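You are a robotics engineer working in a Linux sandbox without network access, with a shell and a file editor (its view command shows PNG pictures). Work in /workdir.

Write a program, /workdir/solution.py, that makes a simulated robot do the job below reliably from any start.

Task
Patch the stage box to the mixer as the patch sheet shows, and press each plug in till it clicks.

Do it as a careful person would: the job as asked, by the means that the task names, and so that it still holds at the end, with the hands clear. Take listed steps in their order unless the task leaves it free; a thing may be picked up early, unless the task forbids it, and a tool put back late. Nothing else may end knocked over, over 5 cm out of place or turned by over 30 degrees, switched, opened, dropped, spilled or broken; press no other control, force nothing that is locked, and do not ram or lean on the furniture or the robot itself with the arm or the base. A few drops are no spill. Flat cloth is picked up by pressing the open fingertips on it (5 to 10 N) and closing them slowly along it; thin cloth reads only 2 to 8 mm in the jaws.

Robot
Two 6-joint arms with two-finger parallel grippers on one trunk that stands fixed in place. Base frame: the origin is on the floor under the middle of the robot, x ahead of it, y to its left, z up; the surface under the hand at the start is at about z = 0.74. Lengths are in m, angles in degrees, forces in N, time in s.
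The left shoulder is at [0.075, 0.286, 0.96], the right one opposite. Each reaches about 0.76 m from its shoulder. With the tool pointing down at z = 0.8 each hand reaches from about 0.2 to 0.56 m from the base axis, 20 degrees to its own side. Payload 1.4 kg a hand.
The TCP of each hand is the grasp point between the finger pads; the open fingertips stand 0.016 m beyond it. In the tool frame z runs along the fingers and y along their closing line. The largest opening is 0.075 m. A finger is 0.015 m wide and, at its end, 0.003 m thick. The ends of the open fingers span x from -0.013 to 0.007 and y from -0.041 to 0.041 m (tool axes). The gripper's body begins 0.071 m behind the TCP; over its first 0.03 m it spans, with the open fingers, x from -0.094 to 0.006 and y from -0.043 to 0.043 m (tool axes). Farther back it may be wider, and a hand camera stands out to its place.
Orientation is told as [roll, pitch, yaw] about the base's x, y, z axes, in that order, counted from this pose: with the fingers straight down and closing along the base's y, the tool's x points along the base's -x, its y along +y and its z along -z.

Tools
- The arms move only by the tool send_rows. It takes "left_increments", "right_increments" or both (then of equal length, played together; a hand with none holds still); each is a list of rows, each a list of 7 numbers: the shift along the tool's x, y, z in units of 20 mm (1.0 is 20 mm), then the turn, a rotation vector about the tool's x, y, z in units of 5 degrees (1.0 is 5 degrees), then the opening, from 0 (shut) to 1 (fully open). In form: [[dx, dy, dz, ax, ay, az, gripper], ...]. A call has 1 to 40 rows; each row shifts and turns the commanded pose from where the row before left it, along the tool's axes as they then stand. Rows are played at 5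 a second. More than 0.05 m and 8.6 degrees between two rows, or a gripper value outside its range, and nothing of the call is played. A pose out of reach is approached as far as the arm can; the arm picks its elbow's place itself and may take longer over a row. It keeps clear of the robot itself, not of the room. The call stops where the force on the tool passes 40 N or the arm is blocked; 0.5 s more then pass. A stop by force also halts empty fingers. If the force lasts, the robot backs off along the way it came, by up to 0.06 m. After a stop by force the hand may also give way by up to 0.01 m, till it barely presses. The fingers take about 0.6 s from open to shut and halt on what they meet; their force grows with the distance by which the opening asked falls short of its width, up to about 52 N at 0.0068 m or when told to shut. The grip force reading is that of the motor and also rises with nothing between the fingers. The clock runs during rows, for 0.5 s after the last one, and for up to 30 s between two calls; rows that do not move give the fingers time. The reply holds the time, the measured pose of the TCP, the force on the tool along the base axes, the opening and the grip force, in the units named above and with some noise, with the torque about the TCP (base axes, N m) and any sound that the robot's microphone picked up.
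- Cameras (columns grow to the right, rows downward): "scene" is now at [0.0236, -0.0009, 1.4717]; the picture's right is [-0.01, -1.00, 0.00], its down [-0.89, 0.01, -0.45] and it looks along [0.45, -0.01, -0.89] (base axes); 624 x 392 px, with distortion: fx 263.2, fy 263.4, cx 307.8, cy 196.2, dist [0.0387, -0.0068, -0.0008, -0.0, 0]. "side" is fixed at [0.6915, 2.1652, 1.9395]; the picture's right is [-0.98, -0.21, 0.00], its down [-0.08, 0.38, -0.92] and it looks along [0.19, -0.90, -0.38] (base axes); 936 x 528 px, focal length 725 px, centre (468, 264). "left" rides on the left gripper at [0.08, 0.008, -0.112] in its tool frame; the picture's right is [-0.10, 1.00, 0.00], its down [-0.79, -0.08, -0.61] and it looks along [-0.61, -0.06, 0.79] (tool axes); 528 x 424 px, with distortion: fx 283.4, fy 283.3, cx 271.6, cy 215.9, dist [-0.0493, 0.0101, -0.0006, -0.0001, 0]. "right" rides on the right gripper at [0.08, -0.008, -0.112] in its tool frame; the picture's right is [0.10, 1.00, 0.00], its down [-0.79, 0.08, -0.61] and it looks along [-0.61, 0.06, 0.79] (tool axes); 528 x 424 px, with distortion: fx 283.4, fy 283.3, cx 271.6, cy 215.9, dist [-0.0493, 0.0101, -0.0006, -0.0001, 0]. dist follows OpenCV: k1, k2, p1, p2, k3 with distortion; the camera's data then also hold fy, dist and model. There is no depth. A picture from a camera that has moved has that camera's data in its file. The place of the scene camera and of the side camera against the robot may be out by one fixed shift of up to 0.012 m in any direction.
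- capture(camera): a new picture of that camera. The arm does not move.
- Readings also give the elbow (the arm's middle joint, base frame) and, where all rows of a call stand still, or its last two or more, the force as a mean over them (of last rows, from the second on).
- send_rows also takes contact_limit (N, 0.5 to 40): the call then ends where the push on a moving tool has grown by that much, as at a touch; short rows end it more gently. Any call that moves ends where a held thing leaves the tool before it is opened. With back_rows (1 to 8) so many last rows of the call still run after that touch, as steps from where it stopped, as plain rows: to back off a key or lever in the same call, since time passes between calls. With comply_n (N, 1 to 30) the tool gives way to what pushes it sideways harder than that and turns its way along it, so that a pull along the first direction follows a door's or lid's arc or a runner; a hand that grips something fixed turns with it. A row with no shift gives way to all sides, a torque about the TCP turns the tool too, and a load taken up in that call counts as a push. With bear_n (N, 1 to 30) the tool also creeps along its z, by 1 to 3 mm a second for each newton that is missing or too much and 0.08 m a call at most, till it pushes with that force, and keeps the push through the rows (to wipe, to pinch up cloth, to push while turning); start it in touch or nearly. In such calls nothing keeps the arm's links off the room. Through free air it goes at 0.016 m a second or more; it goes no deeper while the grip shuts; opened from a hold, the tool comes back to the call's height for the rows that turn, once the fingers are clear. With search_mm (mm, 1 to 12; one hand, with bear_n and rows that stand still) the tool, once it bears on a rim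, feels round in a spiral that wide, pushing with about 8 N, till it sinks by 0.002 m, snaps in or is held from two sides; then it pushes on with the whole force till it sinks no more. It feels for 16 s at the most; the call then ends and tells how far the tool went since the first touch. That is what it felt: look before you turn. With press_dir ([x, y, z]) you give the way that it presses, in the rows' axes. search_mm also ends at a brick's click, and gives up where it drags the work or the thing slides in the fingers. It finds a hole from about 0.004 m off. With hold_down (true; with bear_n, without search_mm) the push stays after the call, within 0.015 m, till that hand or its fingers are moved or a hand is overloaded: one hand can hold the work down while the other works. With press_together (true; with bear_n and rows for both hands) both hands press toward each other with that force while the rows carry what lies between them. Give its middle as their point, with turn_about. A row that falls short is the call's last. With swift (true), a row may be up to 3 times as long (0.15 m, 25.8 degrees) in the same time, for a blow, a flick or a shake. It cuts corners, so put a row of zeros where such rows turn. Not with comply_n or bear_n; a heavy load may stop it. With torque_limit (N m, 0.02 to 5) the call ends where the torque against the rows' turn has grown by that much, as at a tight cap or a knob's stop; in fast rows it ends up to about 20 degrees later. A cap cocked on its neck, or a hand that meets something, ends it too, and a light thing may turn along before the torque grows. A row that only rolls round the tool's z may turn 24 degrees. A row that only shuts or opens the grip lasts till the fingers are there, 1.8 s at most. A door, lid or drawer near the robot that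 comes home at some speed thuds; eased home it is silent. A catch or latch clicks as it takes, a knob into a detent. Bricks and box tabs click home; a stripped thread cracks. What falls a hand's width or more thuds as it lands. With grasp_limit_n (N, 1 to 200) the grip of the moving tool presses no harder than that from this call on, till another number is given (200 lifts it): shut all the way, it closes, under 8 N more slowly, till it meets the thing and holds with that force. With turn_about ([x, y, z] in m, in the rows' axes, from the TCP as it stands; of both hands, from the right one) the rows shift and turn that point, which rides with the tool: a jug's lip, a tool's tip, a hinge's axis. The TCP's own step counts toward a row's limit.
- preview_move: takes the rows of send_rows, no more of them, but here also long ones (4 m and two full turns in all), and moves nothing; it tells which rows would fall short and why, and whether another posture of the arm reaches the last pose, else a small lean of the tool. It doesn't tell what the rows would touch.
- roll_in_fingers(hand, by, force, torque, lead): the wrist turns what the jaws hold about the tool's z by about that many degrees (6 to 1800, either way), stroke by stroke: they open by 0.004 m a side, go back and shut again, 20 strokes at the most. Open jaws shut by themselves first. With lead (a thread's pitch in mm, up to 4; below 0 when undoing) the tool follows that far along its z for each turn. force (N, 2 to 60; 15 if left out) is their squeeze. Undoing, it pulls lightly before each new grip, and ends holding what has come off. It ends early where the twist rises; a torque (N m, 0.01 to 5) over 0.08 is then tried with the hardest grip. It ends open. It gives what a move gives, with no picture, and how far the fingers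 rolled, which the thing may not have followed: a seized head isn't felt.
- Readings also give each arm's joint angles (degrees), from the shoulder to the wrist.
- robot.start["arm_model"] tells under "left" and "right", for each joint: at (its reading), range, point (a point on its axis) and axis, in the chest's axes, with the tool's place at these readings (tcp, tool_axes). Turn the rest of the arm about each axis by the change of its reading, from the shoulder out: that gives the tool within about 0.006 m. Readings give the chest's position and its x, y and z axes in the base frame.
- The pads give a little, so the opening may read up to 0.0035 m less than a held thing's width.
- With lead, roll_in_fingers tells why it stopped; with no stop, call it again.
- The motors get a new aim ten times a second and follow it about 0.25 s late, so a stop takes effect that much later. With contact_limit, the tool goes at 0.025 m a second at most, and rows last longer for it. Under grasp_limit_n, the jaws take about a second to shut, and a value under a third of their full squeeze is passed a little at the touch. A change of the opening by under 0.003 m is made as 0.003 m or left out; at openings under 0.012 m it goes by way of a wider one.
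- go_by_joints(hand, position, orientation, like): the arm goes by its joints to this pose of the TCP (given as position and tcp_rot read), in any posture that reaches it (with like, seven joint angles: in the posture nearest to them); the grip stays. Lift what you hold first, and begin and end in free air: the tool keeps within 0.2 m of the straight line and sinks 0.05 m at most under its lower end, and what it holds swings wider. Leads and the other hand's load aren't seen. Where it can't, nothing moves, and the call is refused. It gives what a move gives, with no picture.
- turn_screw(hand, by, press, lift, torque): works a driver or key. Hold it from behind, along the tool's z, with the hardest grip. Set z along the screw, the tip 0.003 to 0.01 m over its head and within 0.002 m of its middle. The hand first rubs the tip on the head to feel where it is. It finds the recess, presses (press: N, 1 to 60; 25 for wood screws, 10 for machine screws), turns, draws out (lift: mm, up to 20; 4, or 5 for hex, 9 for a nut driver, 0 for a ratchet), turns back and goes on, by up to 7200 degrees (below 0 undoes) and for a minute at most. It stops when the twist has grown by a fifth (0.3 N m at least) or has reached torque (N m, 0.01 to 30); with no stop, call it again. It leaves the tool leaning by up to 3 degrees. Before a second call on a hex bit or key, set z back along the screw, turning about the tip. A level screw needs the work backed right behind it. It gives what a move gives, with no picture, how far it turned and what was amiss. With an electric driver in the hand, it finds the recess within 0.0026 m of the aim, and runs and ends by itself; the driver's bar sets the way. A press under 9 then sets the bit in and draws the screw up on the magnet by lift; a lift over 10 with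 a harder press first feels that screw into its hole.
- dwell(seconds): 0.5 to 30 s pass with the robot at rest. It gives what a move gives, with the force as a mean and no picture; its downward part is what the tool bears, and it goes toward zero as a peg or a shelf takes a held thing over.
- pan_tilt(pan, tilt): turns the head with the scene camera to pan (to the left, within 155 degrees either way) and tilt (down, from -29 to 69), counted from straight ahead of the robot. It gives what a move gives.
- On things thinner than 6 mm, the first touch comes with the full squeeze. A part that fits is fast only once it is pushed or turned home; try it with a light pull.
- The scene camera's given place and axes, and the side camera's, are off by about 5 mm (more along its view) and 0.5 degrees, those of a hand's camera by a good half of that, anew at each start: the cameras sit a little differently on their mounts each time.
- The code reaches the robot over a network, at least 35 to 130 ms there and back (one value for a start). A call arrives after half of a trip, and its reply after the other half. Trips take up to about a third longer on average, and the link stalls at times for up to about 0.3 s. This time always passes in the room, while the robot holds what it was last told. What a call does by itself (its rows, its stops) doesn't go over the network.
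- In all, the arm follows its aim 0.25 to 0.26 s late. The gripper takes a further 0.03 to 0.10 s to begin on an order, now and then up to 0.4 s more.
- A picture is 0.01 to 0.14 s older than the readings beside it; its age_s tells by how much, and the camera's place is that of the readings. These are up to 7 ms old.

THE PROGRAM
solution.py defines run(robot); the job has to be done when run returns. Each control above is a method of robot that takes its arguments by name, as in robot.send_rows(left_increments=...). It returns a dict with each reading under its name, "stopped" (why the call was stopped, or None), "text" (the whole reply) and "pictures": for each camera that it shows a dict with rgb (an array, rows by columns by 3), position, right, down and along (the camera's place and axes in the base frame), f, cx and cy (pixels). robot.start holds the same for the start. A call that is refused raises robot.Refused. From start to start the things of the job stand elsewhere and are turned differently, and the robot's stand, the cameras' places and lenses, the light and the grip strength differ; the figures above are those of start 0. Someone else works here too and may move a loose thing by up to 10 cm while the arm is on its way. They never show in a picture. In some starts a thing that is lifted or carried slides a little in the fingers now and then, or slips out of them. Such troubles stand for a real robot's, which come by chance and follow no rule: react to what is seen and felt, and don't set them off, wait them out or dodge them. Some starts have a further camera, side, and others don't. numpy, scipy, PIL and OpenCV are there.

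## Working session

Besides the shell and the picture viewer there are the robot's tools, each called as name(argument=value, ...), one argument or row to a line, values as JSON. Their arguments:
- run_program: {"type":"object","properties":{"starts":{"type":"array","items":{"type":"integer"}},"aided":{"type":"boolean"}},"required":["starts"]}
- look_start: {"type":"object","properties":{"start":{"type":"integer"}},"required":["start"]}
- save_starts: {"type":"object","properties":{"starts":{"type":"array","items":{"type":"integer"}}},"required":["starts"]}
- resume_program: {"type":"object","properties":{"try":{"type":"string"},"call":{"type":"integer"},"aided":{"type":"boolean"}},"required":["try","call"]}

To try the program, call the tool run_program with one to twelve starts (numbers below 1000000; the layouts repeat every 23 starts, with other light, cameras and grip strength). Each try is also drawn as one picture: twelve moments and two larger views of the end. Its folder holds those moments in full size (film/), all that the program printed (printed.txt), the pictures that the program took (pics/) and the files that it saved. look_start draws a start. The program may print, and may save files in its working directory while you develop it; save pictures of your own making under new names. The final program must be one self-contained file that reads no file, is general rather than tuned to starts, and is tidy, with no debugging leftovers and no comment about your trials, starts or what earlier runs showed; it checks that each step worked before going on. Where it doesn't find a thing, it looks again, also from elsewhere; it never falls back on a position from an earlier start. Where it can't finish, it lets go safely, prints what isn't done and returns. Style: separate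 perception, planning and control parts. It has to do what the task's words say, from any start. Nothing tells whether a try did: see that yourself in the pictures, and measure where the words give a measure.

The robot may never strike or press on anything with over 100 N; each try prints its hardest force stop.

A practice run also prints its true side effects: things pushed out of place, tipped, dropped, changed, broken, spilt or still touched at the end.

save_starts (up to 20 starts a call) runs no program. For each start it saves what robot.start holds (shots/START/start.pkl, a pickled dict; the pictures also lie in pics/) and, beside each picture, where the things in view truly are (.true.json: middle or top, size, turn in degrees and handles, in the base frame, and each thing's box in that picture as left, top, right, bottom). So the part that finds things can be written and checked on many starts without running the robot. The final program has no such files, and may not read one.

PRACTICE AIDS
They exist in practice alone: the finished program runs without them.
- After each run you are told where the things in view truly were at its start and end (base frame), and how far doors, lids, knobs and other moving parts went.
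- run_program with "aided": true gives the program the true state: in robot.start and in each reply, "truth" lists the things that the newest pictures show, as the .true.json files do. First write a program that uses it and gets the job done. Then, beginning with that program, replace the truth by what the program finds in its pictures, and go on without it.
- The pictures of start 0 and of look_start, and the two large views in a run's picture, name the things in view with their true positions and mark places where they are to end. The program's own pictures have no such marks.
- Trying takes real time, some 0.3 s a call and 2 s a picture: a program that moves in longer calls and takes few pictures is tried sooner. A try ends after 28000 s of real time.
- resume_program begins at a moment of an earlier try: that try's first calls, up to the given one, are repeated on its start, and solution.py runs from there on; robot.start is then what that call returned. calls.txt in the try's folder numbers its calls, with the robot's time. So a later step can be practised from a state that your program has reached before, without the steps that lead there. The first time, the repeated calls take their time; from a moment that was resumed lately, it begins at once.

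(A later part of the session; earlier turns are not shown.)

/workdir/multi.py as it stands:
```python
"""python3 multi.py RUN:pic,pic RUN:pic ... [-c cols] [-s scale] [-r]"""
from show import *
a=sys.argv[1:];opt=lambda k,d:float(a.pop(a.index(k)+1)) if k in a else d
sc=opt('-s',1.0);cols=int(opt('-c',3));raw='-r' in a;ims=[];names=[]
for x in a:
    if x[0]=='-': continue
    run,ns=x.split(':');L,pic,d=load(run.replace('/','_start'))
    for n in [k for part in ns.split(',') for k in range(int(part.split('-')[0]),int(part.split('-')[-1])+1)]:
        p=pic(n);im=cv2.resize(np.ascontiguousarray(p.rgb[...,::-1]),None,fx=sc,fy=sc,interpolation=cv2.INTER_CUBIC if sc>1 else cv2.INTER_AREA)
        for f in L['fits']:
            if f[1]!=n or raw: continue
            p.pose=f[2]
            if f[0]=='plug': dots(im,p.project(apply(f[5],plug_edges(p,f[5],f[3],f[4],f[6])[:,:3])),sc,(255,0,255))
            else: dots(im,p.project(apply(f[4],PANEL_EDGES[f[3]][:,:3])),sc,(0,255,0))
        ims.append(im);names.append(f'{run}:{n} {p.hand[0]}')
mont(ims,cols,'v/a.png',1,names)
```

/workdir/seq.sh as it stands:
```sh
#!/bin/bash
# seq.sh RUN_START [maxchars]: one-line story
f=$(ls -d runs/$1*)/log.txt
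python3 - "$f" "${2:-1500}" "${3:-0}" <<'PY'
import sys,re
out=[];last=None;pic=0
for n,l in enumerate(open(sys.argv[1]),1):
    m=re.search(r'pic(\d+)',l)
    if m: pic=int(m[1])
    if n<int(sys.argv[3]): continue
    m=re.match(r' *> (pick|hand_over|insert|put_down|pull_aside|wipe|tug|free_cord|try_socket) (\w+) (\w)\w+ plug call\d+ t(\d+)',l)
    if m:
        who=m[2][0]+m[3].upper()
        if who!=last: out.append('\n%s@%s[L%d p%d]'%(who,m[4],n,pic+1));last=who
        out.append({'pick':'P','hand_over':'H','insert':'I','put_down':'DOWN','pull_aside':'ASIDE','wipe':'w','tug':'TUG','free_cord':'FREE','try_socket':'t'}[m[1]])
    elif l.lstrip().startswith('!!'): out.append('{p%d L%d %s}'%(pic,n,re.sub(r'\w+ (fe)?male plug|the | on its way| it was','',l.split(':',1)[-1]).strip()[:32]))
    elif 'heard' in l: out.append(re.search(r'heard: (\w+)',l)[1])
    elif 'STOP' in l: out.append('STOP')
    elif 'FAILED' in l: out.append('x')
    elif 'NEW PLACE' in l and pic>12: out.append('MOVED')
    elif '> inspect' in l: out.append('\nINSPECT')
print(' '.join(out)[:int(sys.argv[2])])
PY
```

run_program(
  starts=[36,37,38,39,40,41,42,43,44,45,46,50],
)

```text
start 36: the program ran to its end; ended at 1725 s after 1179 calls; force stops 2, the hardest at 40 N; side effects: none; picture: runs/023_start36/film.png
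truly, at the start (base frame, m): red lead middle [0.494, -0.458, 0.744]; red female plug middle [0.368, -0.389, 0.75], turned 66.0 degrees; red male plug middle [0.35, -0.435, 0.75], turned -87.0 degrees; blue lead middle [0.442, 0.15, 0.744]; blue female plug middle [0.299, 0.173, 0.75], turned -84.0 degrees; blue male plug middle [0.298, 0.123, 0.75], turned 74.0 degrees; yellow lead middle [0.521, 0.445, 0.744]; yellow female plug middle [0.382, 0.408, 0.75], turned 98.0 degrees; yellow male plug middle [0.401, 0.362, 0.75], turned -57.0 degrees; green lead middle [0.495, -0.264, 0.744]; green female plug middle [0.35, -0.261, 0.75], turned -76.0 degrees; green male plug middle [0.356, -0.31, 0.75], turned -64.0 degrees; orange lead middle [0.478, 0.229, 0.744]; orange female plug middle [0.343, 0.28, 0.75], turned 62.0 degrees; orange male plug middle [0.332, 0.231, 0.75], turned -93.0 degrees; six channel mixer middle [0.324, -0.069, 0.77], turned -90.0 degrees
truly, at the end (base frame, m): red lead middle [0.504, 0.006, 0.921]; red female plug middle [0.503, 0.069, 0.817], turned -6.0 degrees; red male plug middle [0.382, -0.033, 0.816], turned 4.0 degrees; blue lead middle [0.438, 0.026, 0.836]; blue female plug middle [0.501, 0.024, 0.819], turned -2.0 degrees; blue male plug middle [0.375, 0.055, 0.816], turned 3.0 degrees; yellow lead middle [0.376, -0.07, 0.872]; yellow female plug middle [0.499, -0.019, 0.817], turned 0.0 degrees; yellow male plug middle [0.39, -0.164, 0.816], turned 5.0 degrees; green lead middle [0.392, -0.085, 0.851]; green female plug middle [0.496, -0.106, 0.817], turned -3.0 degrees; green male plug middle [0.378, 0.012, 0.816], turned 4.0 degrees; orange lead middle [0.498, -0.177, 0.89]; orange female plug middle [0.497, -0.15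, 0.818], turned -3.0 degrees; orange male plug middle [0.387, -0.121, 0.816], turned 5.0 degrees; six channel mixer middle [0.316, -0.059, 0.77], turned -86.0 degrees
All leads are patched as the sheet shows.
SEATED 10 oM1 bF2 rF1

start 37: the program ran to its end; ended at 2019 s after 1289 calls; force stops 0; side effects: none; picture: runs/023_start37/film.png
truly, at the start (base frame, m): red lead middle [0.459, -0.347, 0.745]; red female plug middle [0.316, -0.329, 0.75], turned 81.0 degrees; red male plug middle [0.316, -0.378, 0.75], turned 96.0 degrees; blue lead middle [0.489, 0.232, 0.744]; blue female plug middle [0.344, 0.244, 0.75], turned -80.0 degrees; blue male plug middle [0.348, 0.194, 0.75], turned 78.0 degrees; yellow lead middle [0.544, 0.443, 0.747]; yellow female plug middle [0.417, 0.488, 0.75], turned -29.0 degrees; yellow male plug middle [0.398, 0.445, 0.75], turned 83.0 degrees; green lead middle [0.546, -0.284, 0.745]; green female plug middle [0.408, -0.233, 0.75], turned -100.0 degrees; green male plug middle [0.402, -0.284, 0.75], turned -116.0 degrees; orange lead middle [0.519, 0.365, 0.745]; orange female plug middle [0.375, 0.359, 0.75], turned 101.0 degrees; orange male plug middle [0.384, 0.311, 0.75], turned 97.0 degrees; six channel mixer middle [0.378, 0.003, 0.77], turned -91.0 degrees
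truly, at the end (base frame, m): red lead middle [0.469, 0.006, 0.817]; red female plug middle [0.477, -0.119, 0.75], turned 11.0 degrees; red male plug middle [0.446, 0.024, 0.817], turned -3.0 degrees; blue lead middle [0.544, 0.033, 0.85]; blue female plug middle [0.566, 0.071, 0.817], turned -3.0 degrees; blue male plug middle [0.446, 0.112, 0.816], turned -1.0 degrees; yellow lead middle [0.468, -0.035, 0.845]; yellow female plug middle [0.564, 0.026, 0.817], turned -1.0 degrees; yellow male plug middle [0.441, -0.109, 0.816], turned 0.0 degrees; green lead middle [0.505, 0.019, 0.849]; green female plug middle [0.561, -0.061, 0.817], turned -1.0 degrees; green male plug middle [0.446, 0.068, 0.816], turned -2.0 degrees; orange lead middle [0.53, -0.014, 0.856]; orange female plug middle [0.56, -0.105, 0.817], turned 0.0 degrees; orange male plug middle [0.443, -0.063, 0.816], turned -1.0 degrees
Not done: the red female plug is not in stage box socket A
SEATED 9 rF12 rM1

start 38: the program ran to its end; ended at 2104 s after 1318 calls; force stops 0; side effects: patch mixer was pushed out of place; picture: runs/023_start38/film.png
truly, at the start (base frame, m): red lead middle [0.548, -0.307, 0.744]; red female plug middle [0.403, -0.307, 0.75], turned 94.0 degrees; red male plug middle [0.41, -0.357, 0.75], turned -58.0 degrees; blue lead middle [0.472, 0.13, 0.768]; blue female plug middle [0.372, 0.23, 0.75], turned -46.0 degrees; blue male plug middle [0.345, 0.188, 0.75], turned -128.0 degrees; yellow lead middle [0.498, 0.491, 0.744]; yellow female plug middle [0.358, 0.455, 0.75], turned 97.0 degrees; yellow male plug middle [0.377, 0.409, 0.75], turned -57.0 degrees; green lead middle [0.448, -0.203, 0.744]; green female plug middle [0.302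, -0.191, 0.75], turned -138.0 degrees; green male plug middle [0.309, -0.24, 0.75], turned 163.0 degrees; orange lead middle [0.4, 0.231, 0.744]; orange female plug middle [0.278, 0.308, 0.75], turned 50.0 degrees; orange male plug middle [0.258, 0.263, 0.75], turned -104.0 degrees; six channel mixer middle [0.319, -0.013, 0.77], turned -90.0 degrees
truly, at the end (base frame, m): red lead middle [0.535, -0.353, 0.744]; red female plug middle [0.385, -0.351, 0.75], turned -87.0 degrees; red male plug middle [0.401, -0.373, 0.75], turned -95.0 degrees; blue lead middle [0.33, -0.386, 0.75]; blue female plug middle [0.373, -0.25, 0.75], turned -175.0 degrees; blue male plug middle [0.212, -0.324, 0.752], turned -110.0 degrees; yellow lead middle [0.498, 0.491, 0.744]; yellow female plug middle [0.358, 0.455, 0.75], turned 97.0 degrees; yellow male plug middle [0.377, 0.409, 0.75], turned -57.0 degrees; green lead middle [0.361, -0.352, 0.753]; green female plug middle [0.218, -0.384, 0.754], turned -53.0 degrees; green male plug middle [0.245, -0.403, 0.75], turned -55.0 degrees; orange lead middle [0.448, 0.35, 0.751]; orange female plug middle [0.389, 0.205, 0.75], turned -34.0 degrees; orange male plug middle [0.335, 0.282, 0.75], turned -9.0 degrees; six channel mixer middle [0.291, -0.161, 0.77], turned -134.0 degrees
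TIME UP
SEATED 0 oF1 oM3 gM3 bF3 bM3

start 39: the program ran to its end; ended at 1479 s after 1032 calls; force stops 0; side effects: none; picture: runs/023_start39/film.png
truly, at the start (base frame, m): red lead middle [0.405, -0.38, 0.744]; red female plug middle [0.287, -0.296, 0.75], turned 59.0 degrees; red male plug middle [0.264, -0.341, 0.75], turned -93.0 degrees; blue lead middle [0.477, 0.262, 0.744]; blue female plug middle [0.344, 0.291, 0.75], turned 91.0 degrees; blue male plug middle [0.343, 0.241, 0.75], turned -82.0 degrees; yellow lead middle [0.437, 0.424, 0.745]; yellow female plug middle [0.308, 0.488, 0.75], turned -102.0 degrees; yellow male plug middle [0.291, 0.442, 0.75], turned -86.0 degrees; green lead middle [0.415, -0.276, 0.744]; green female plug middle [0.307, -0.18, 0.75], turned -116.0 degrees; green male plug middle [0.279, -0.221, 0.75], turned -105.0 degrees; orange lead middle [0.312, 0.38, 0.744]; orange female plug middle [0.181, 0.319, 0.75], turned 150.0 degrees; orange male plug middle [0.208, 0.277, 0.75], turned -69.0 degrees; six channel mixer middle [0.27, 0.049, 0.77], turned -91.0 degrees
truly, at the end (base frame, m): red lead middle [0.436, 0.044, 0.873]; red female plug middle [0.448, 0.119, 0.817], turned -7.0 degrees; red male plug middle [0.336, 0.069, 0.816], turned 2.0 degrees; blue lead middle [0.413, 0.105, 0.834]; blue female plug middle [0.441, 0.074, 0.819], turned 1.0 degrees; blue male plug middle [0.337, 0.158, 0.816], turned -3.0 degrees; yellow lead middle [0.455, -0.062, 0.866]; yellow female plug middle [0.439, 0.031, 0.817], turned -5.0 degrees; yellow male plug middle [0.334, -0.062, 0.816], turned 0.0 degrees; green lead middle [0.377, 0.036, 0.848]; green female plug middle [0.431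, -0.056, 0.817], turned -4.0 degrees; green male plug middle [0.337, 0.114, 0.816], turned -2.0 degrees; orange lead middle [0.342, -0.052, 0.858]; orange female plug middle [0.425, -0.102, 0.821], turned -5.0 degrees; orange male plug middle [0.334, -0.018, 0.816], turned -2.0 degrees; six channel mixer middle [0.27, 0.049, 0.77], turned -91.0 degrees
All leads are patched as the sheet shows.
SEATED 10 oF1 oM5

start 40: the program ran to its end; ended at 1484 s after 1050 calls; force stops 1, the hardest at 40 N; side effects: none; picture: runs/023_start40/film.png
truly, at the start (base frame, m): red lead middle [0.526, -0.415, 0.744]; red female plug middle [0.419, -0.317, 0.75], turned 52.0 degrees; red male plug middle [0.391, -0.359, 0.75], turned -100.0 degrees; blue lead middle [0.466, 0.259, 0.744]; blue female plug middle [0.324, 0.231, 0.75], turned -64.0 degrees; blue male plug middle [0.341, 0.184, 0.75], turned 94.0 degrees; yellow lead middle [0.524, 0.493, 0.744]; yellow female plug middle [0.39, 0.44, 0.75], turned 104.0 degrees; yellow male plug middle [0.415, 0.396, 0.75], turned -50.0 degrees; green lead middle [0.462, -0.194, 0.744]; green female plug middle [0.316, -0.206, 0.75], turned -129.0 degrees; green male plug middle [0.331, -0.253, 0.75], turned -178.0 degrees; orange lead middle [0.461, 0.348, 0.744]; orange female plug middle [0.317, 0.357, 0.75], turned 79.0 degrees; orange male plug middle [0.321, 0.307, 0.75], turned -75.0 degrees; six channel mixer middle [0.339, -0.005, 0.77], turned -91.0 degrees
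truly, at the end (base frame, m): red lead middle [0.516, 0.011, 0.912]; red female plug middle [0.508, 0.1, 0.817], turned -1.0 degrees; red male plug middle [0.406, 0.015, 0.816], turned -2.0 degrees; blue lead middle [0.495, 0.039, 0.848]; blue female plug middle [0.506, 0.057, 0.819], turned 0.0 degrees; blue male plug middle [0.408, 0.103, 0.816], turned -1.0 degrees; yellow lead middle [0.334, 0.03, 0.827]; yellow female plug middle [0.39, 0.173, 0.75], turned -87.0 degrees; yellow male plug middle [0.402, -0.117, 0.816], turned -3.0 degrees; green lead middle [0.448, -0.066, 0.846]; green female plug middle [0.508, -0.076, 0.817], turned -1.0 degrees; green male plug middle [0.407, 0.059, 0.816], turned -3.0 degrees; orange lead middle [0.511, -0.061, 0.821]; orange female plug middle [0.508, -0.119, 0.817], turned 2.0 degrees; orange male plug middle [0.404, -0.073, 0.816], turned 0.0 degrees
Not done: the yellow female plug is not in stage box socket C
SEATED 9 yF26

start 41: the program ran to its end; ended at 2103 s after 1248 calls; force stops 0; side effects: none; picture: runs/023_start41/film.png
truly, at the start (base frame, m): red lead middle [0.408, -0.413, 0.744]; red female plug middle [0.264, -0.404, 0.75], turned 91.0 degrees; red male plug middle [0.268, -0.453, 0.75], turned -62.0 degrees; blue lead middle [0.393, 0.14, 0.744]; blue female plug middle [0.248, 0.141, 0.75], turned -76.0 degrees; blue male plug middle [0.255, 0.092, 0.75], turned 82.0 degrees; yellow lead middle [0.524, 0.374, 0.744]; yellow female plug middle [0.38, 0.362, 0.75], turned 87.0 degrees; yellow male plug middle [0.391, 0.313, 0.75], turned -67.0 degrees; green lead middle [0.523, -0.32, 0.744]; green female plug middle [0.404, -0.31, 0.75], turned 104.0 degrees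; green male plug middle [0.426, -0.355, 0.75], turned -61.0 degrees; orange lead middle [0.555, 0.232, 0.744]; orange female plug middle [0.413, 0.261, 0.75], turned 71.0 degrees; orange male plug middle [0.41, 0.211, 0.75], turned -83.0 degrees; six channel mixer middle [0.325, -0.113, 0.77], turned -91.0 degrees
truly, at the end (base frame, m): red lead middle [0.455, 0.004, 0.85]; red female plug middle [0.515, 0.002, 0.818], turned -2.0 degrees; red male plug middle [0.392, -0.092, 0.816], turned -1.0 degrees; blue lead middle [0.24, 0.034, 0.78]; blue female plug middle [0.16, 0.08, 0.573], turned 98.0 degrees; blue male plug middle [0.394, -0.004, 0.816], turned -2.0 degrees; yellow lead middle [0.499, -0.2, 0.884]; yellow female plug middle [0.509, -0.085, 0.817], turned -3.0 degrees; yellow male plug middle [0.39, -0.224, 0.816], turned 0.0 degrees; green lead middle [0.473, -0.113, 0.859]; green female plug middle [0.505, -0.172, 0.817], turned -3.0 degrees; green male plug middle [0.393, -0.049, 0.816], turned -1.0 degrees; orange lead middle [0.506, -0.162, 0.847]; orange female plug middle [0.503, -0.217, 0.817], turned -3.0 degrees; orange male plug middle [0.39, -0.18, 0.816], turned -1.0 degrees; six channel mixer middle [0.325, -0.113, 0.77], turned -91.0 degrees
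TIME UP
SEATED 9 bF11

start 42: the program ran to its end; ended at 2102 s after 1234 calls; force stops 0; side effects: none; picture: runs/023_start42/film.png
truly, at the start (base frame, m): red lead middle [0.559, -0.476, 0.744]; red female plug middle [0.419, -0.442, 0.75], turned 81.0 degrees; red male plug middle [0.414, -0.492, 0.75], turned -71.0 degrees; blue lead middle [0.64, 0.086, 0.745]; blue female plug middle [0.497, 0.105, 0.75], turned -11.0 degrees; blue male plug middle [0.496, 0.055, 0.75], turned 89.0 degrees; yellow lead middle [0.484, 0.281, 0.744]; yellow female plug middle [0.342, 0.309, 0.75], turned 71.0 degrees; yellow male plug middle [0.34, 0.259, 0.75], turned -83.0 degrees; green lead middle [0.465, -0.396, 0.744]; green female plug middle [0.321, -0.383, 0.75], turned -80.0 degrees; green male plug middle [0.324, -0.433, 0.75], turned -69.0 degrees; orange lead middle [0.519, 0.115, 0.744]; orange female plug middle [0.374, 0.104, 0.75], turned 105.0 degrees; orange male plug middle [0.386, 0.055, 0.75], turned -73.0 degrees; six channel mixer middle [0.422, -0.156, 0.77], turned -93.0 degrees
truly, at the end (base frame, m): red lead middle [0.393, -0.175, 0.825]; red female plug middle [0.376, -0.209, 0.805], turned -4.0 degrees; red male plug middle [0.489, -0.137, 0.816], turned -3.0 degrees; blue lead middle [0.552, -0.098, 0.844]; blue female plug middle [0.593, -0.077, 0.818], turned 2.0 degrees; blue male plug middle [0.493, -0.049, 0.817], turned -3.0 degrees; yellow lead middle [0.574, -0.232, 0.883]; yellow female plug middle [0.592, -0.121, 0.817], turned 1.0 degrees; yellow male plug middle [0.483, -0.269, 0.816], turned 2.0 degrees; green lead middle [0.556, -0.183, 0.847]; green female plug middle [0.594, -0.208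, 0.817], turned 1.0 degrees; green male plug middle [0.491, -0.093, 0.816], turned -4.0 degrees; orange lead middle [0.568, -0.18, 0.855]; orange female plug middle [0.593, -0.253, 0.817], turned 1.0 degrees; orange male plug middle [0.485, -0.225, 0.816], turned 1.0 degrees; six channel mixer middle [0.422, -0.156, 0.77], turned -93.0 degrees
TIME UP
SEATED 9 rF9

start 43: the program ran to its end; ended at 1401 s after 1034 calls; force stops 0; side effects: none; picture: runs/023_start43/film.png
truly, at the start (base frame, m): red lead middle [0.488, -0.42, 0.744]; red female plug middle [0.344, -0.404, 0.75], turned 88.0 degrees; red male plug middle [0.346, -0.454, 0.75], turned -65.0 degrees; blue lead middle [0.511, 0.124, 0.744]; blue female plug middle [0.368, 0.142, 0.75], turned -83.0 degrees; blue male plug middle [0.369, 0.092, 0.75], turned 76.0 degrees; yellow lead middle [0.57, 0.337, 0.744]; yellow female plug middle [0.427, 0.314, 0.75], turned 96.0 degrees; yellow male plug middle [0.442, 0.266, 0.75], turned 26.0 degrees; green lead middle [0.461, -0.318, 0.744]; green female plug middle [0.32, -0.281, 0.75], turned -89.0 degrees; green male plug middle [0.315, -0.331, 0.75], turned -78.0 degrees; orange lead middle [0.44, 0.248, 0.744]; orange female plug middle [0.296, 0.258, 0.75], turned -155.0 degrees; orange male plug middle [0.3, 0.208, 0.75], turned -76.0 degrees; six channel mixer middle [0.378, -0.106, 0.77], turned -88.0 degrees
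truly, at the end (base frame, m): red lead middle [0.546, -0.071, 0.929]; red female plug middle [0.552, 0.016, 0.817], turned -2.0 degrees; red male plug middle [0.444, -0.081, 0.817], turned 2.0 degrees; blue lead middle [0.532, -0.072, 0.861]; blue female plug middle [0.552, -0.029, 0.817], turned -1.0 degrees; blue male plug middle [0.44, 0.006, 0.816], turned 0.0 degrees; yellow lead middle [0.477, -0.106, 0.838]; yellow female plug middle [0.551, -0.073, 0.817], turned 1.0 degrees; yellow male plug middle [0.448, -0.213, 0.816], turned 2.0 degrees; green lead middle [0.439, -0.115, 0.826]; green female plug middle [0.55, -0.162, 0.817], turned -1.0 degrees; green male plug middle [0.442, -0.037, 0.816], turned 3.0 degrees; orange lead middle [0.512, -0.126, 0.842]; orange female plug middle [0.549, -0.205, 0.819], turned -1.0 degrees; orange male plug middle [0.447, -0.169, 0.816], turned 2.0 degrees; six channel mixer middle [0.378, -0.106, 0.77], turned -88.0 degrees
All leads are patched as the sheet shows.
SEATED 10 yM1

start 44: the program ran to its end; ended at 2037 s after 1339 calls; force stops 0; side effects: none; picture: runs/023_start44/film.png
truly, at the start (base frame, m): red lead middle [0.531, -0.392, 0.744]; red female plug middle [0.389, -0.371, 0.75], turned 86.0 degrees; red male plug middle [0.387, -0.421, 0.75], turned -36.0 degrees; blue lead middle [0.474, 0.125, 0.744]; blue female plug middle [0.347, 0.185, 0.75], turned 152.0 degrees; blue male plug middle [0.326, 0.14, 0.75], turned 147.0 degrees; yellow lead middle [0.514, 0.335, 0.745]; yellow female plug middle [0.375, 0.388, 0.75], turned -120.0 degrees; yellow male plug middle [0.374, 0.34, 0.75], turned -72.0 degrees; green lead middle [0.563, -0.303, 0.744]; green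 female plug middle [0.422, -0.276, 0.75], turned -21.0 degrees; green male plug middle [0.417, -0.327, 0.75], turned -111.0 degrees; orange lead middle [0.494, 0.265, 0.745]; orange female plug middle [0.358, 0.29, 0.75], turned -82.0 degrees; orange male plug middle [0.344, 0.246, 0.75], turned 102.0 degrees; six channel mixer middle [0.372, -0.052, 0.77], turned -96.0 degrees
truly, at the end (base frame, m): red lead middle [0.546, -0.06, 0.881]; red female plug middle [0.558, 0.051, 0.817], turned 0.0 degrees; red male plug middle [0.441, -0.037, 0.816], turned -5.0 degrees; blue lead middle [0.553, 0.006, 0.824]; blue female plug middle [0.558, 0.006, 0.817], turned 2.0 degrees; blue male plug middle [0.45, 0.05, 0.816], turned -6.0 degrees; yellow lead middle [0.522, -0.07, 0.854]; yellow female plug middle [0.558, -0.038, 0.817], turned 0.0 degrees; yellow male plug middle [0.426, -0.168, 0.817], turned -5.0 degrees; green lead middle [0.527, -0.071, 0.827]; green female plug middle [0.558, -0.126, 0.817], turned -1.0 degrees; green male plug middle [0.445, 0.006, 0.816], turned -6.0 degrees; orange lead middle [0.523, -0.083, 0.853]; orange female plug middle [0.558, -0.169, 0.817], turned 2.0 degrees; orange male plug middle [0.431, -0.124, 0.817], turned -4.0 degrees; six channel mixer middle [0.372, -0.052, 0.77], turned -96.0 degrees
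All leads are patched as the sheet shows.
SEATED 10 oF1 yF1 yM8

start 45: the program ran to its end; ended at 1349 s after 995 calls; force stops 0; side effects: none; picture: runs/023_start45/film.png
truly, at the start (base frame, m): red lead middle [0.542, -0.425, 0.744]; red female plug middle [0.436, -0.326, 0.75], turned 52.0 degrees; red male plug middle [0.407, -0.368, 0.75], turned -101.0 degrees; blue lead middle [0.545, 0.265, 0.744]; blue female plug middle [0.407, 0.219, 0.75], turned -57.0 degrees; blue male plug middle [0.43, 0.174, 0.75], turned 101.0 degrees; yellow lead middle [0.517, 0.525, 0.744]; yellow female plug middle [0.386, 0.462, 0.75], turned 108.0 degrees; yellow male plug middle [0.414, 0.421, 0.75], turned -46.0 degrees; green lead middle [0.534, -0.205, 0.744]; green female plug middle [0.389, -0.202, 0.75], turned -76.0 degrees; green male plug middle [0.395, -0.251, 0.75], turned -64.0 degrees; orange lead middle [0.502, 0.389, 0.744]; orange female plug middle [0.362, 0.352, 0.75], turned 97.0 degrees; orange male plug middle [0.381, 0.306, 0.75], turned -57.0 degrees; six channel mixer middle [0.342, -0.018, 0.77], turned -91.0 degrees
truly, at the end (base frame, m): red lead middle [0.495, -0.007, 0.882]; red female plug middle [0.507, 0.1, 0.817], turned 0.0 degrees; red male plug middle [0.409, 0.003, 0.816], turned -2.0 degrees; blue lead middle [0.501, 0.016, 0.85]; blue female plug middle [0.509, 0.056, 0.817], turned -1.0 degrees; blue male plug middle [0.41, 0.091, 0.816], turned 0.0 degrees; yellow lead middle [0.504, -0.071, 0.885]; yellow female plug middle [0.508, 0.012, 0.817], turned 0.0 degrees; yellow male plug middle [0.407, -0.128, 0.817], turned 0.0 degrees; green lead middle [0.441, -0.073, 0.839]; green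 female plug middle [0.508, -0.076, 0.817], turned 0.0 degrees; green male plug middle [0.409, 0.047, 0.816], turned -2.0 degrees; orange lead middle [0.511, -0.066, 0.901]; orange female plug middle [0.508, -0.12, 0.817], turned -2.0 degrees; orange male plug middle [0.407, -0.085, 0.816], turned -1.0 degrees
All leads are patched as the sheet shows.
SEATED 10 yF1 yM1 rF1 rM1

start 46: the program ran to its end; ended at 1511 s after 1031 calls; force stops 0; side effects: patch orange lead is still touched; picture: runs/023_start46/film.png
truly, at the start (base frame, m): red lead middle [0.552, -0.407, 0.744]; red female plug middle [0.408, -0.423, 0.75], turned 101.0 degrees; red male plug middle [0.421, -0.471, 0.75], turned -52.0 degrees; blue lead middle [0.509, 0.07, 0.744]; blue female plug middle [0.367, 0.098, 0.75], turned -86.0 degrees; blue male plug middle [0.365, 0.048, 0.75], turned 72.0 degrees; yellow lead middle [0.391, 0.282, 0.745]; yellow female plug middle [0.259, 0.342, 0.75], turned -106.0 degrees; yellow male plug middle [0.246, 0.293, 0.75], turned -107.0 degrees; green lead middle [0.391, -0.358, 0.744]; green female plug middle [0.254, -0.309, 0.75], turned -94.0 degrees; green male plug middle [0.244, -0.358, 0.75], turned -83.0 degrees; orange lead middle [0.431, 0.263, 0.748]; orange female plug middle [0.288, 0.232, 0.75], turned 8.0 degrees; orange male plug middle [0.311, 0.185, 0.75], turned -71.0 degrees; six channel mixer middle [0.329, -0.131, 0.77], turned -87.0 degrees
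truly, at the end (base frame, m): red lead middle [0.541, -0.437, 0.744]; red female plug middle [0.394, -0.468, 0.75], turned -79.0 degrees; red male plug middle [0.415, -0.484, 0.75], turned 89.0 degrees; blue lead middle [0.314, -0.416, 0.757]; blue female plug middle [0.436, -0.317, 0.75], turned 0.0 degrees; blue male plug middle [0.293, -0.294, 0.75], turned -69.0 degrees; yellow lead middle [0.405, 0.118, 0.746]; yellow female plug middle [0.34, 0.235, 0.75], turned -158.0 degrees; yellow male plug middle [0.307, 0.228, 0.75], turned -134.0 degrees; green lead middle [0.487, -0.223, 0.851]; green female plug middle [0.504, -0.349, 0.817], turned -1.0 degrees; green male plug middle [0.393, -0.064, 0.817], turned 3.0 degrees; orange lead middle [0.427, -0.424, 0.999]; orange female plug middle [0.504, -0.393, 0.817], turned 0.0 degrees; orange male plug middle [0.379, -0.404, 0.949], turned -133.0 degrees; stage box middle [0.489, -0.283, 0.766], turned -90.0 degrees
Given up: the orange male plug can be neither plugged in nor put down
Not done: the orange male plug is not in mixer socket 5; the yellow female plug is not in stage box socket C; the yellow male plug is not in mixer socket 6; the blue female plug is not in stage box socket B; the blue male plug is not in mixer socket 1; the red female plug is not in stage box socket A; the red male plug is not in mixer socket 3
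SEATED 3 oM41 gF1

start 50: the program ran to its end; ended at 1675 s after 1197 calls; force stops 0; side effects: none; picture: runs/023_start50/film.png
truly, at the start (base frame, m): red lead middle [0.432, -0.423, 0.744]; red female plug middle [0.288, -0.404, 0.75], turned 87.0 degrees; red male plug middle [0.289, -0.454, 0.75], turned -66.0 degrees; blue lead middle [0.536, 0.057, 0.744]; blue female plug middle [0.42, 0.142, 0.75], turned -174.0 degrees; blue male plug middle [0.394, 0.099, 0.75], turned 134.0 degrees; yellow lead middle [0.505, 0.336, 0.744]; yellow female plug middle [0.364, 0.371, 0.75], turned 68.0 degrees; yellow male plug middle [0.359, 0.321, 0.75], turned -86.0 degrees; green lead middle [0.468, -0.29, 0.744]; green female plug middle [0.323, -0.294, 0.75], turned -39.0 degrees; green male plug middle [0.332, -0.343, 0.75], turned -122.0 degrees; orange lead middle [0.463, 0.208, 0.744]; orange female plug middle [0.319, 0.226, 0.75], turned 75.0 degrees; orange male plug middle [0.32, 0.176, 0.75], turned -79.0 degrees; six channel mixer middle [0.334, -0.112, 0.77], turned -92.0 degrees
truly, at the end (base frame, m): red lead middle [0.455, -0.003, 0.856]; red female plug middle [0.493, -0.004, 0.817], turned -2.0 degrees; red male plug middle [0.401, -0.091, 0.817], turned -1.0 degrees; blue lead middle [0.482, -0.089, 0.848]; blue female plug middle [0.491, -0.048, 0.817], turned -2.0 degrees; blue male plug middle [0.404, -0.004, 0.816], turned -3.0 degrees; yellow lead middle [0.468, -0.113, 0.849]; yellow female plug middle [0.492, -0.092, 0.818], turned -3.0 degrees; yellow male plug middle [0.397, -0.223, 0.818], turned -1.0 degrees; green lead middle [0.493, -0.153, 0.82]; green female plug middle [0.486, -0.18,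 0.817], turned -2.0 degrees; green male plug middle [0.402, -0.047, 0.816], turned -1.0 degrees; orange lead middle [0.493, -0.154, 0.842]; orange female plug middle [0.485, -0.224, 0.819], turned 0.0 degrees; orange male plug middle [0.398, -0.179, 0.816], turned 0.0 degrees; six channel mixer middle [0.334, -0.111, 0.77], turned -92.0 degrees
All leads are patched as the sheet shows.
SEATED 10 gF1 gM5 bF1 rF3
```

```bash
cd /workdir; cat > bad.sh <<'EOF'
#!/bin/bash
# bad.sh RUN width starts...: only the plugs that had trouble
r=$1;w=$2;shift;shift
for s in "$@"; do echo "== $s $(./seq.sh ${r}_start$s 90000 | grep -o '^[a-z][FM]' | tr '\n' ' ')"; ./seq.sh ${r}_start$s 90000 | grep -vE '\] P (H )+I t snap $|^$|^INSPECT.*SEATED' | sed 's/ arm was held up/ HELD/g' | cut -c1-$w | head -${N:-5}; done
EOF
chmod +x bad.sh; ./bad.sh 023 260 36 37 38 39 40 41 42 43 44 45 46 50
```

```text
== 36 bM bF gM gF oM bF oF gM gF yF yM rM rF 
bF@316[L115 p39] P H I t t t t snap 
oM@685[L389 p99] P STOP x pop x pop H I t MOVED {p109 L467 mixer is not where} I t snap 
INSPECT {p122 L557 not home in its socket} {p122 L558 not home in its socket} {p122 L559 not home in its socket} 
bF@842[L560 p123] P {p135 L603 is nowhere to be seen} P MOVED {p149 L658 is nowhere to be seen} P 
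oF@1050[L667 p151] P H I t snap x 
== 37 bM bF gM gF oM oF yF yM rM rF bF 
rM@969[L521 p129] P H I t t t x {p155 L643 left hand did not get to its pla} I t snap 
rF@1178[L679 p161] P {p171 L694 is nowhere to be seen} P {p183 L715 is nowhere to be seen} P {p194 L732 is nowhere to be seen} P {p205 L749 is nowhere to be seen} P {p216 L766 is nowhere to be seen} P {p227 L783 is nowhere to be seen} P {p230 L796 is no longer
INSPECT {p289 L901 not home in its socket} 
bF@1951[L902 p290] P I STOP 
== 38 bM bF gM bM bF oM oF 
gM@270[L146 p42] P x x x x pop {p45 L168 is no longer where} P STOP x TUG {p48 L187 is not in right hand} P ASIDE P {p55 L219 is not in right hand} 
INSPECT MOVED {p81 L241 not home in its socket} {p81 L242 not home in its socket} 
bM@540[L243 p82] P {p106 L266 is nowhere to be seen} P {p130 L291 is nowhere to be seen} P {p155 L314 is nowhere to be seen} 
bF@979[L316 p156] P {p180 L348 is nowhere to be seen} P x {p186 L361 right hand did not get to its pl} P x {p206 L403 right hand did not get to its pl} 
oM@1386[L405 p207] P H H I t {p221 L450 mixer is not where} I t {p226 L458 mixer is not where} I t {p231 L466 mixer is not where} DOWN 
== 39 bM bF gM gF rM rF yF yM oF oM 
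oF@1063[L568 p152] P {p161 L582 is nowhere to be seen} P I t snap 
oM@1179[L645 p173] P H {p182 L672 right hand missed} H STOP x {p182 L679 right HELD} x H STOP x {p182 L686 right HELD} x x P thud MOVED H {p194 L717 left hand does not see} H {p196 L723 left hand does not see} H I t snap 
== 40 bM bF gM gF oM oF yF yM rM rF 
yF@704[L459 p103] P H I t t {p121 L610 right hand did not get to its pl} H x {p121 L620 right HELD} FREE H x {p121 L632 right HELD} FREE TUG DOWN x {p121 L644 right HELD} FREE H x {p121 L656 right HELD} FREE TUG H x {p121 L670 right HELD} FREE H x {p121 L682 r
yM@1082[L925 p122] P H I t x t snap 
== 41 bM bF gM gF rM rF oM oF yF yM bF 
bF@291[L105 p35] P {p45 L121 is nowhere to be seen} P {p56 L138 is nowhere to be seen} P {p67 L157 is nowhere to be seen} P {p78 L174 is nowhere to be seen} P {p89 L191 is nowhere to be seen} P {p99 L205 is nowhere to be seen} 
oM@1184[L474 p167] P H I t t snap 
bF@1609[L730 p228] P {p239 L749 is nowhere to be seen} P {p250 L766 is nowhere to be seen} P {p261 L783 is nowhere to be seen} P {p273 L804 is nowhere to be seen} P {p284 L821 is nowhere to be seen} P {p293 L836 !! TIME UP} {p293 L837 !! SEATED 9 bF11}
== 42 gM gF oM oF bM bF yF yM rM rF 
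rF@1260[L644 p171] P H H H thud {p187 L691 is not in left hand} P {p198 L708 is nowhere to be seen} P {p209 L725 is nowhere to be seen} P {p220 L742 is nowhere to be seen} P {p231 L759 is nowhere to be seen} P {p242 L776 is nowhere to be seen} P {p253 L793 is 
== 43 bM bF gM gF oM oF yF yM rM rF 
yM@923[L487 p129] P {p139 L502 is nowhere to be seen} P H H I t snap 
== 44 bM bF gM gF oM oF yF yM rM rF yM 
bF@202[L94 p30] P H I t t snap 
oF@662[L381 p94] P {p96 L394 is not in right hand} P H I t snap 
yF@785[L449 p110] P H H x {p121 L486 right HELD} FREE H H I t t snap 
yM@1043[L597 p144] P {p156 L620 is nowhere to be seen} P {p167 L637 is nowhere to be seen} P {p179 L658 is nowhere to be seen} P {p190 L675 is nowhere to be seen} P {p201 L693 is nowhere to be seen} P {p214 L718 is nowhere to be seen} 
rF@1547[L773 p228] P H I t t snap 
== 45 bM bF gM gF oM oF yF yM rM rF 
yF@695[L389 p98] P H I t {p108 L429 right hand did not get to its pl} H H I t snap 
yM@879[L484 p122] P {p133 L503 is nowhere to be seen} P H I t snap 
rM@1016[L555 p147] P H I t {p158 L602 left hand did not get to its pla} H H I t snap 
rF@1204[L662 p172] P H I x {p182 L698 left HELD} FREE I t snap 
== 46 bM bF gM gF oM oF oM 
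bF@209[L93 p32] P H I t snap x 
gM@299[L150 p45] P x pop x pop x H H I t snap 
INSPECT MOVED {p71 L249 not home in its socket} {p71 L250 not home in its socket} 
gF@495[L251 p72] P DOWN P H H I t {p91 L325 right hand did not get to its pl} H H I t snap 
oM@753[L385 p106] P H H H H {p125 L439 left hand does not see} H {p127 L446 left hand does not see} H {p129 L453 left hand does not see} DOWN 
== 50 bM bF gM gF oM oF yF yM rM rF yF rF 
bF@193[L96 p30] P STOP x TUG {p33 L112 is not in left hand} P H I t snap 
gM@336[L174 p47] P H x {p50 L193 right HELD} FREE x H x {p50 L200 right HELD} FREE TUG H I x {p54 L218 left HELD} FREE x DOWN x {p54 L224 left HELD} FREE TUG I x {p54 L230 left HELD} FREE I t snap 
gF@478[L270 p61] P DOWN P H H I t MOVED {p78 L328 stage box is not where} I t snap 
rF@1168[L680 p163] P pop H I t MOVED {p173 L715 stage box is not where} H H I x {p181 L741 left HELD} FREE I t {p183 L758 is not in left hand} 
INSPECT {p189 L781 not home in its socket} 
```

```bash
cd /workdir && sed -n 138,156p runs/023_start46/log.txt | grep -v 'found\|fit'| cut -c1-190;  sed -n 143,166p runs/023_start38/log.txt | grep -v 'found\|fit'| cut -c1-150; python3 multi.py 023/46:42,45 023/38:39,42 023/36:96,99 -r -s 0.9 -c 3
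```

```text
  study_grasp right R36 b38 f28 w18.4
  pic44 stage box share 0.97 n151/156 [-0.9 -1.1 -1.6  0.1  0.3 -0.1]
  sight_socket tip [-0.1 -0.  -3.3] tilt [-0.4  0.8 -0.9] F [0.8 1.  5.5]
  > drive_home blue female plug call202 t288 cpu45
   press 10N [-1.2 -0.3  2.2 -0.1  0.4  0.1]
   press 14N [-3.8 -0.5 -0.4 -0.2  0.7  0.1]
   press 18N [-4.7 -0.9 -1.9 -0.2  1.   0.3]
   #206 right {} t292 F [ 0.7  1.8 17.4] w 0.018   ['heard: snap']
   press 22N [-8.8 -2.4 -9.8 -0.7  2.   0.3]
   press 0N [-1.4  1.3 -0.8 -0.1  0.4  0.4]
 follow FAILED lag [-13.   -6.7 -20. ] right miss [ 9.3 -1.1 37.6 -0.2  1.6 -0. ] goal [468.8 -83.9 879.4] q [ 28.   24.5 103.2  13.2  87.3  -0.7] now [ 27.9  31.7 100.5  10.3  87.1  -0.9]
> pick green male plug call212 t299 cpu45
 > locate green male plug call212 t299 cpu45
  #214 right {} t302 F [ -7.5   0.2 -17.3] w 0.0748   []
  follow FAILED lag [-39.6 -10.6 -62.6] right miss [-111.4  352.2  -18.5  -13.2  -39.4  -50.2] goal [ 249.8 -361.8  845.3] q [-18.   11.7 126.5  47.5  88.7   2.3] now [ 28.6  31.1 100.3  10.
  #217 right {} t309 F [ 8.9  8.7 -1.3] w 0.0738   ['heard: pop']
  RELAX [21.4 14.1 -0.2] None []
  follow FAILED lag [45.9 28.6 -3.6] right miss [-70.4  79.4 -36.  -11.  -15.2 -11.4] goal [ 237.9 -354.2  926. ] q [-17.    1.  118.   66.6  88.7   2.4] now [ -7.1   3.3 107.5  58.   78.2  
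   press 18N [-3.3 -2.5 -5.6 -0.6  1.   0.2]
   press 0N [ 0.7  0.3  0.   0.1 -0.   0. ]
 follow lag [-3.5 -2.8 -7.7] F [ 3.   2.  -0.8]
> pick green male plug call193 t270 cpu37
 > locate green male plug call193 t270 cpu37
  #195 right {} t275 F [ 15.3   6.2 -12.1] w 0.0747   []
  follow FAILED lag [ 40.3  17.  -37.2] right miss [-79.   30.4 -92.9   2.9 -14.7  -3.8] goal [ 327.1 -232.   842.2] q [ 14.7  25.7 107.5  55.2  90.3 
  #198 right {} t279 F [14.6  7.6 -7.5] w 0.0747   []
  follow FAILED lag [ 26.6  16.8 -15.5] right miss [-97.1  31.2 -15.    2.3 -15.3  -3.7] goal [ 323.5 -230.9  922.5] q [15.1 18.7 97.8 71.9 90.3  3.3]
  follow FAILED lag [ 36.2  17.1 -15. ] right miss [-129.    20.3  -19.3    1.8  -16.2   -2. ] goal [ 293.3 -230.8  922.5] q [ 16.8  12.6 105.7  70.1 
  follow FAILED lag [ 36.9  30.  -15.9] right miss [-99.6  74.1 -14.6   1.6 -16.7 -10. ] goal [ 324.5 -261.4  922.5] q [ 8.7 17.6 99.2 71.5 90.3  3.3]
  follow lag [ 7.   3.9 -7.3] F [ 2.2  0.6 -1.4]
  scan pic42 
  #210 right {} t293 F [ 3.8  0.4 -1.1] w 0.075   ['heard: pop, pop']
  scan pic43 gf[ 230 -337  748] gm[ 255 -337  804]
  follow lag [-6.9 -2.3  3.5] F [0.2 1.  1.6]
  scan pic44 gf[ 229 -337  749] gm[ 266 -350  747]
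  pic44 mixer share 0.32 n7/22 [-0.7  0.5  4.7 -0.6 -1.6 -0. ]
  pic44 stage box share 0.13 n9/69 [ 1.7 -3.5  5.5  2.  -0.  -0.3]
 picks ['3.7 right R44 b90 f2 o29', '3.8 right R45 b70 f2 o29']
```

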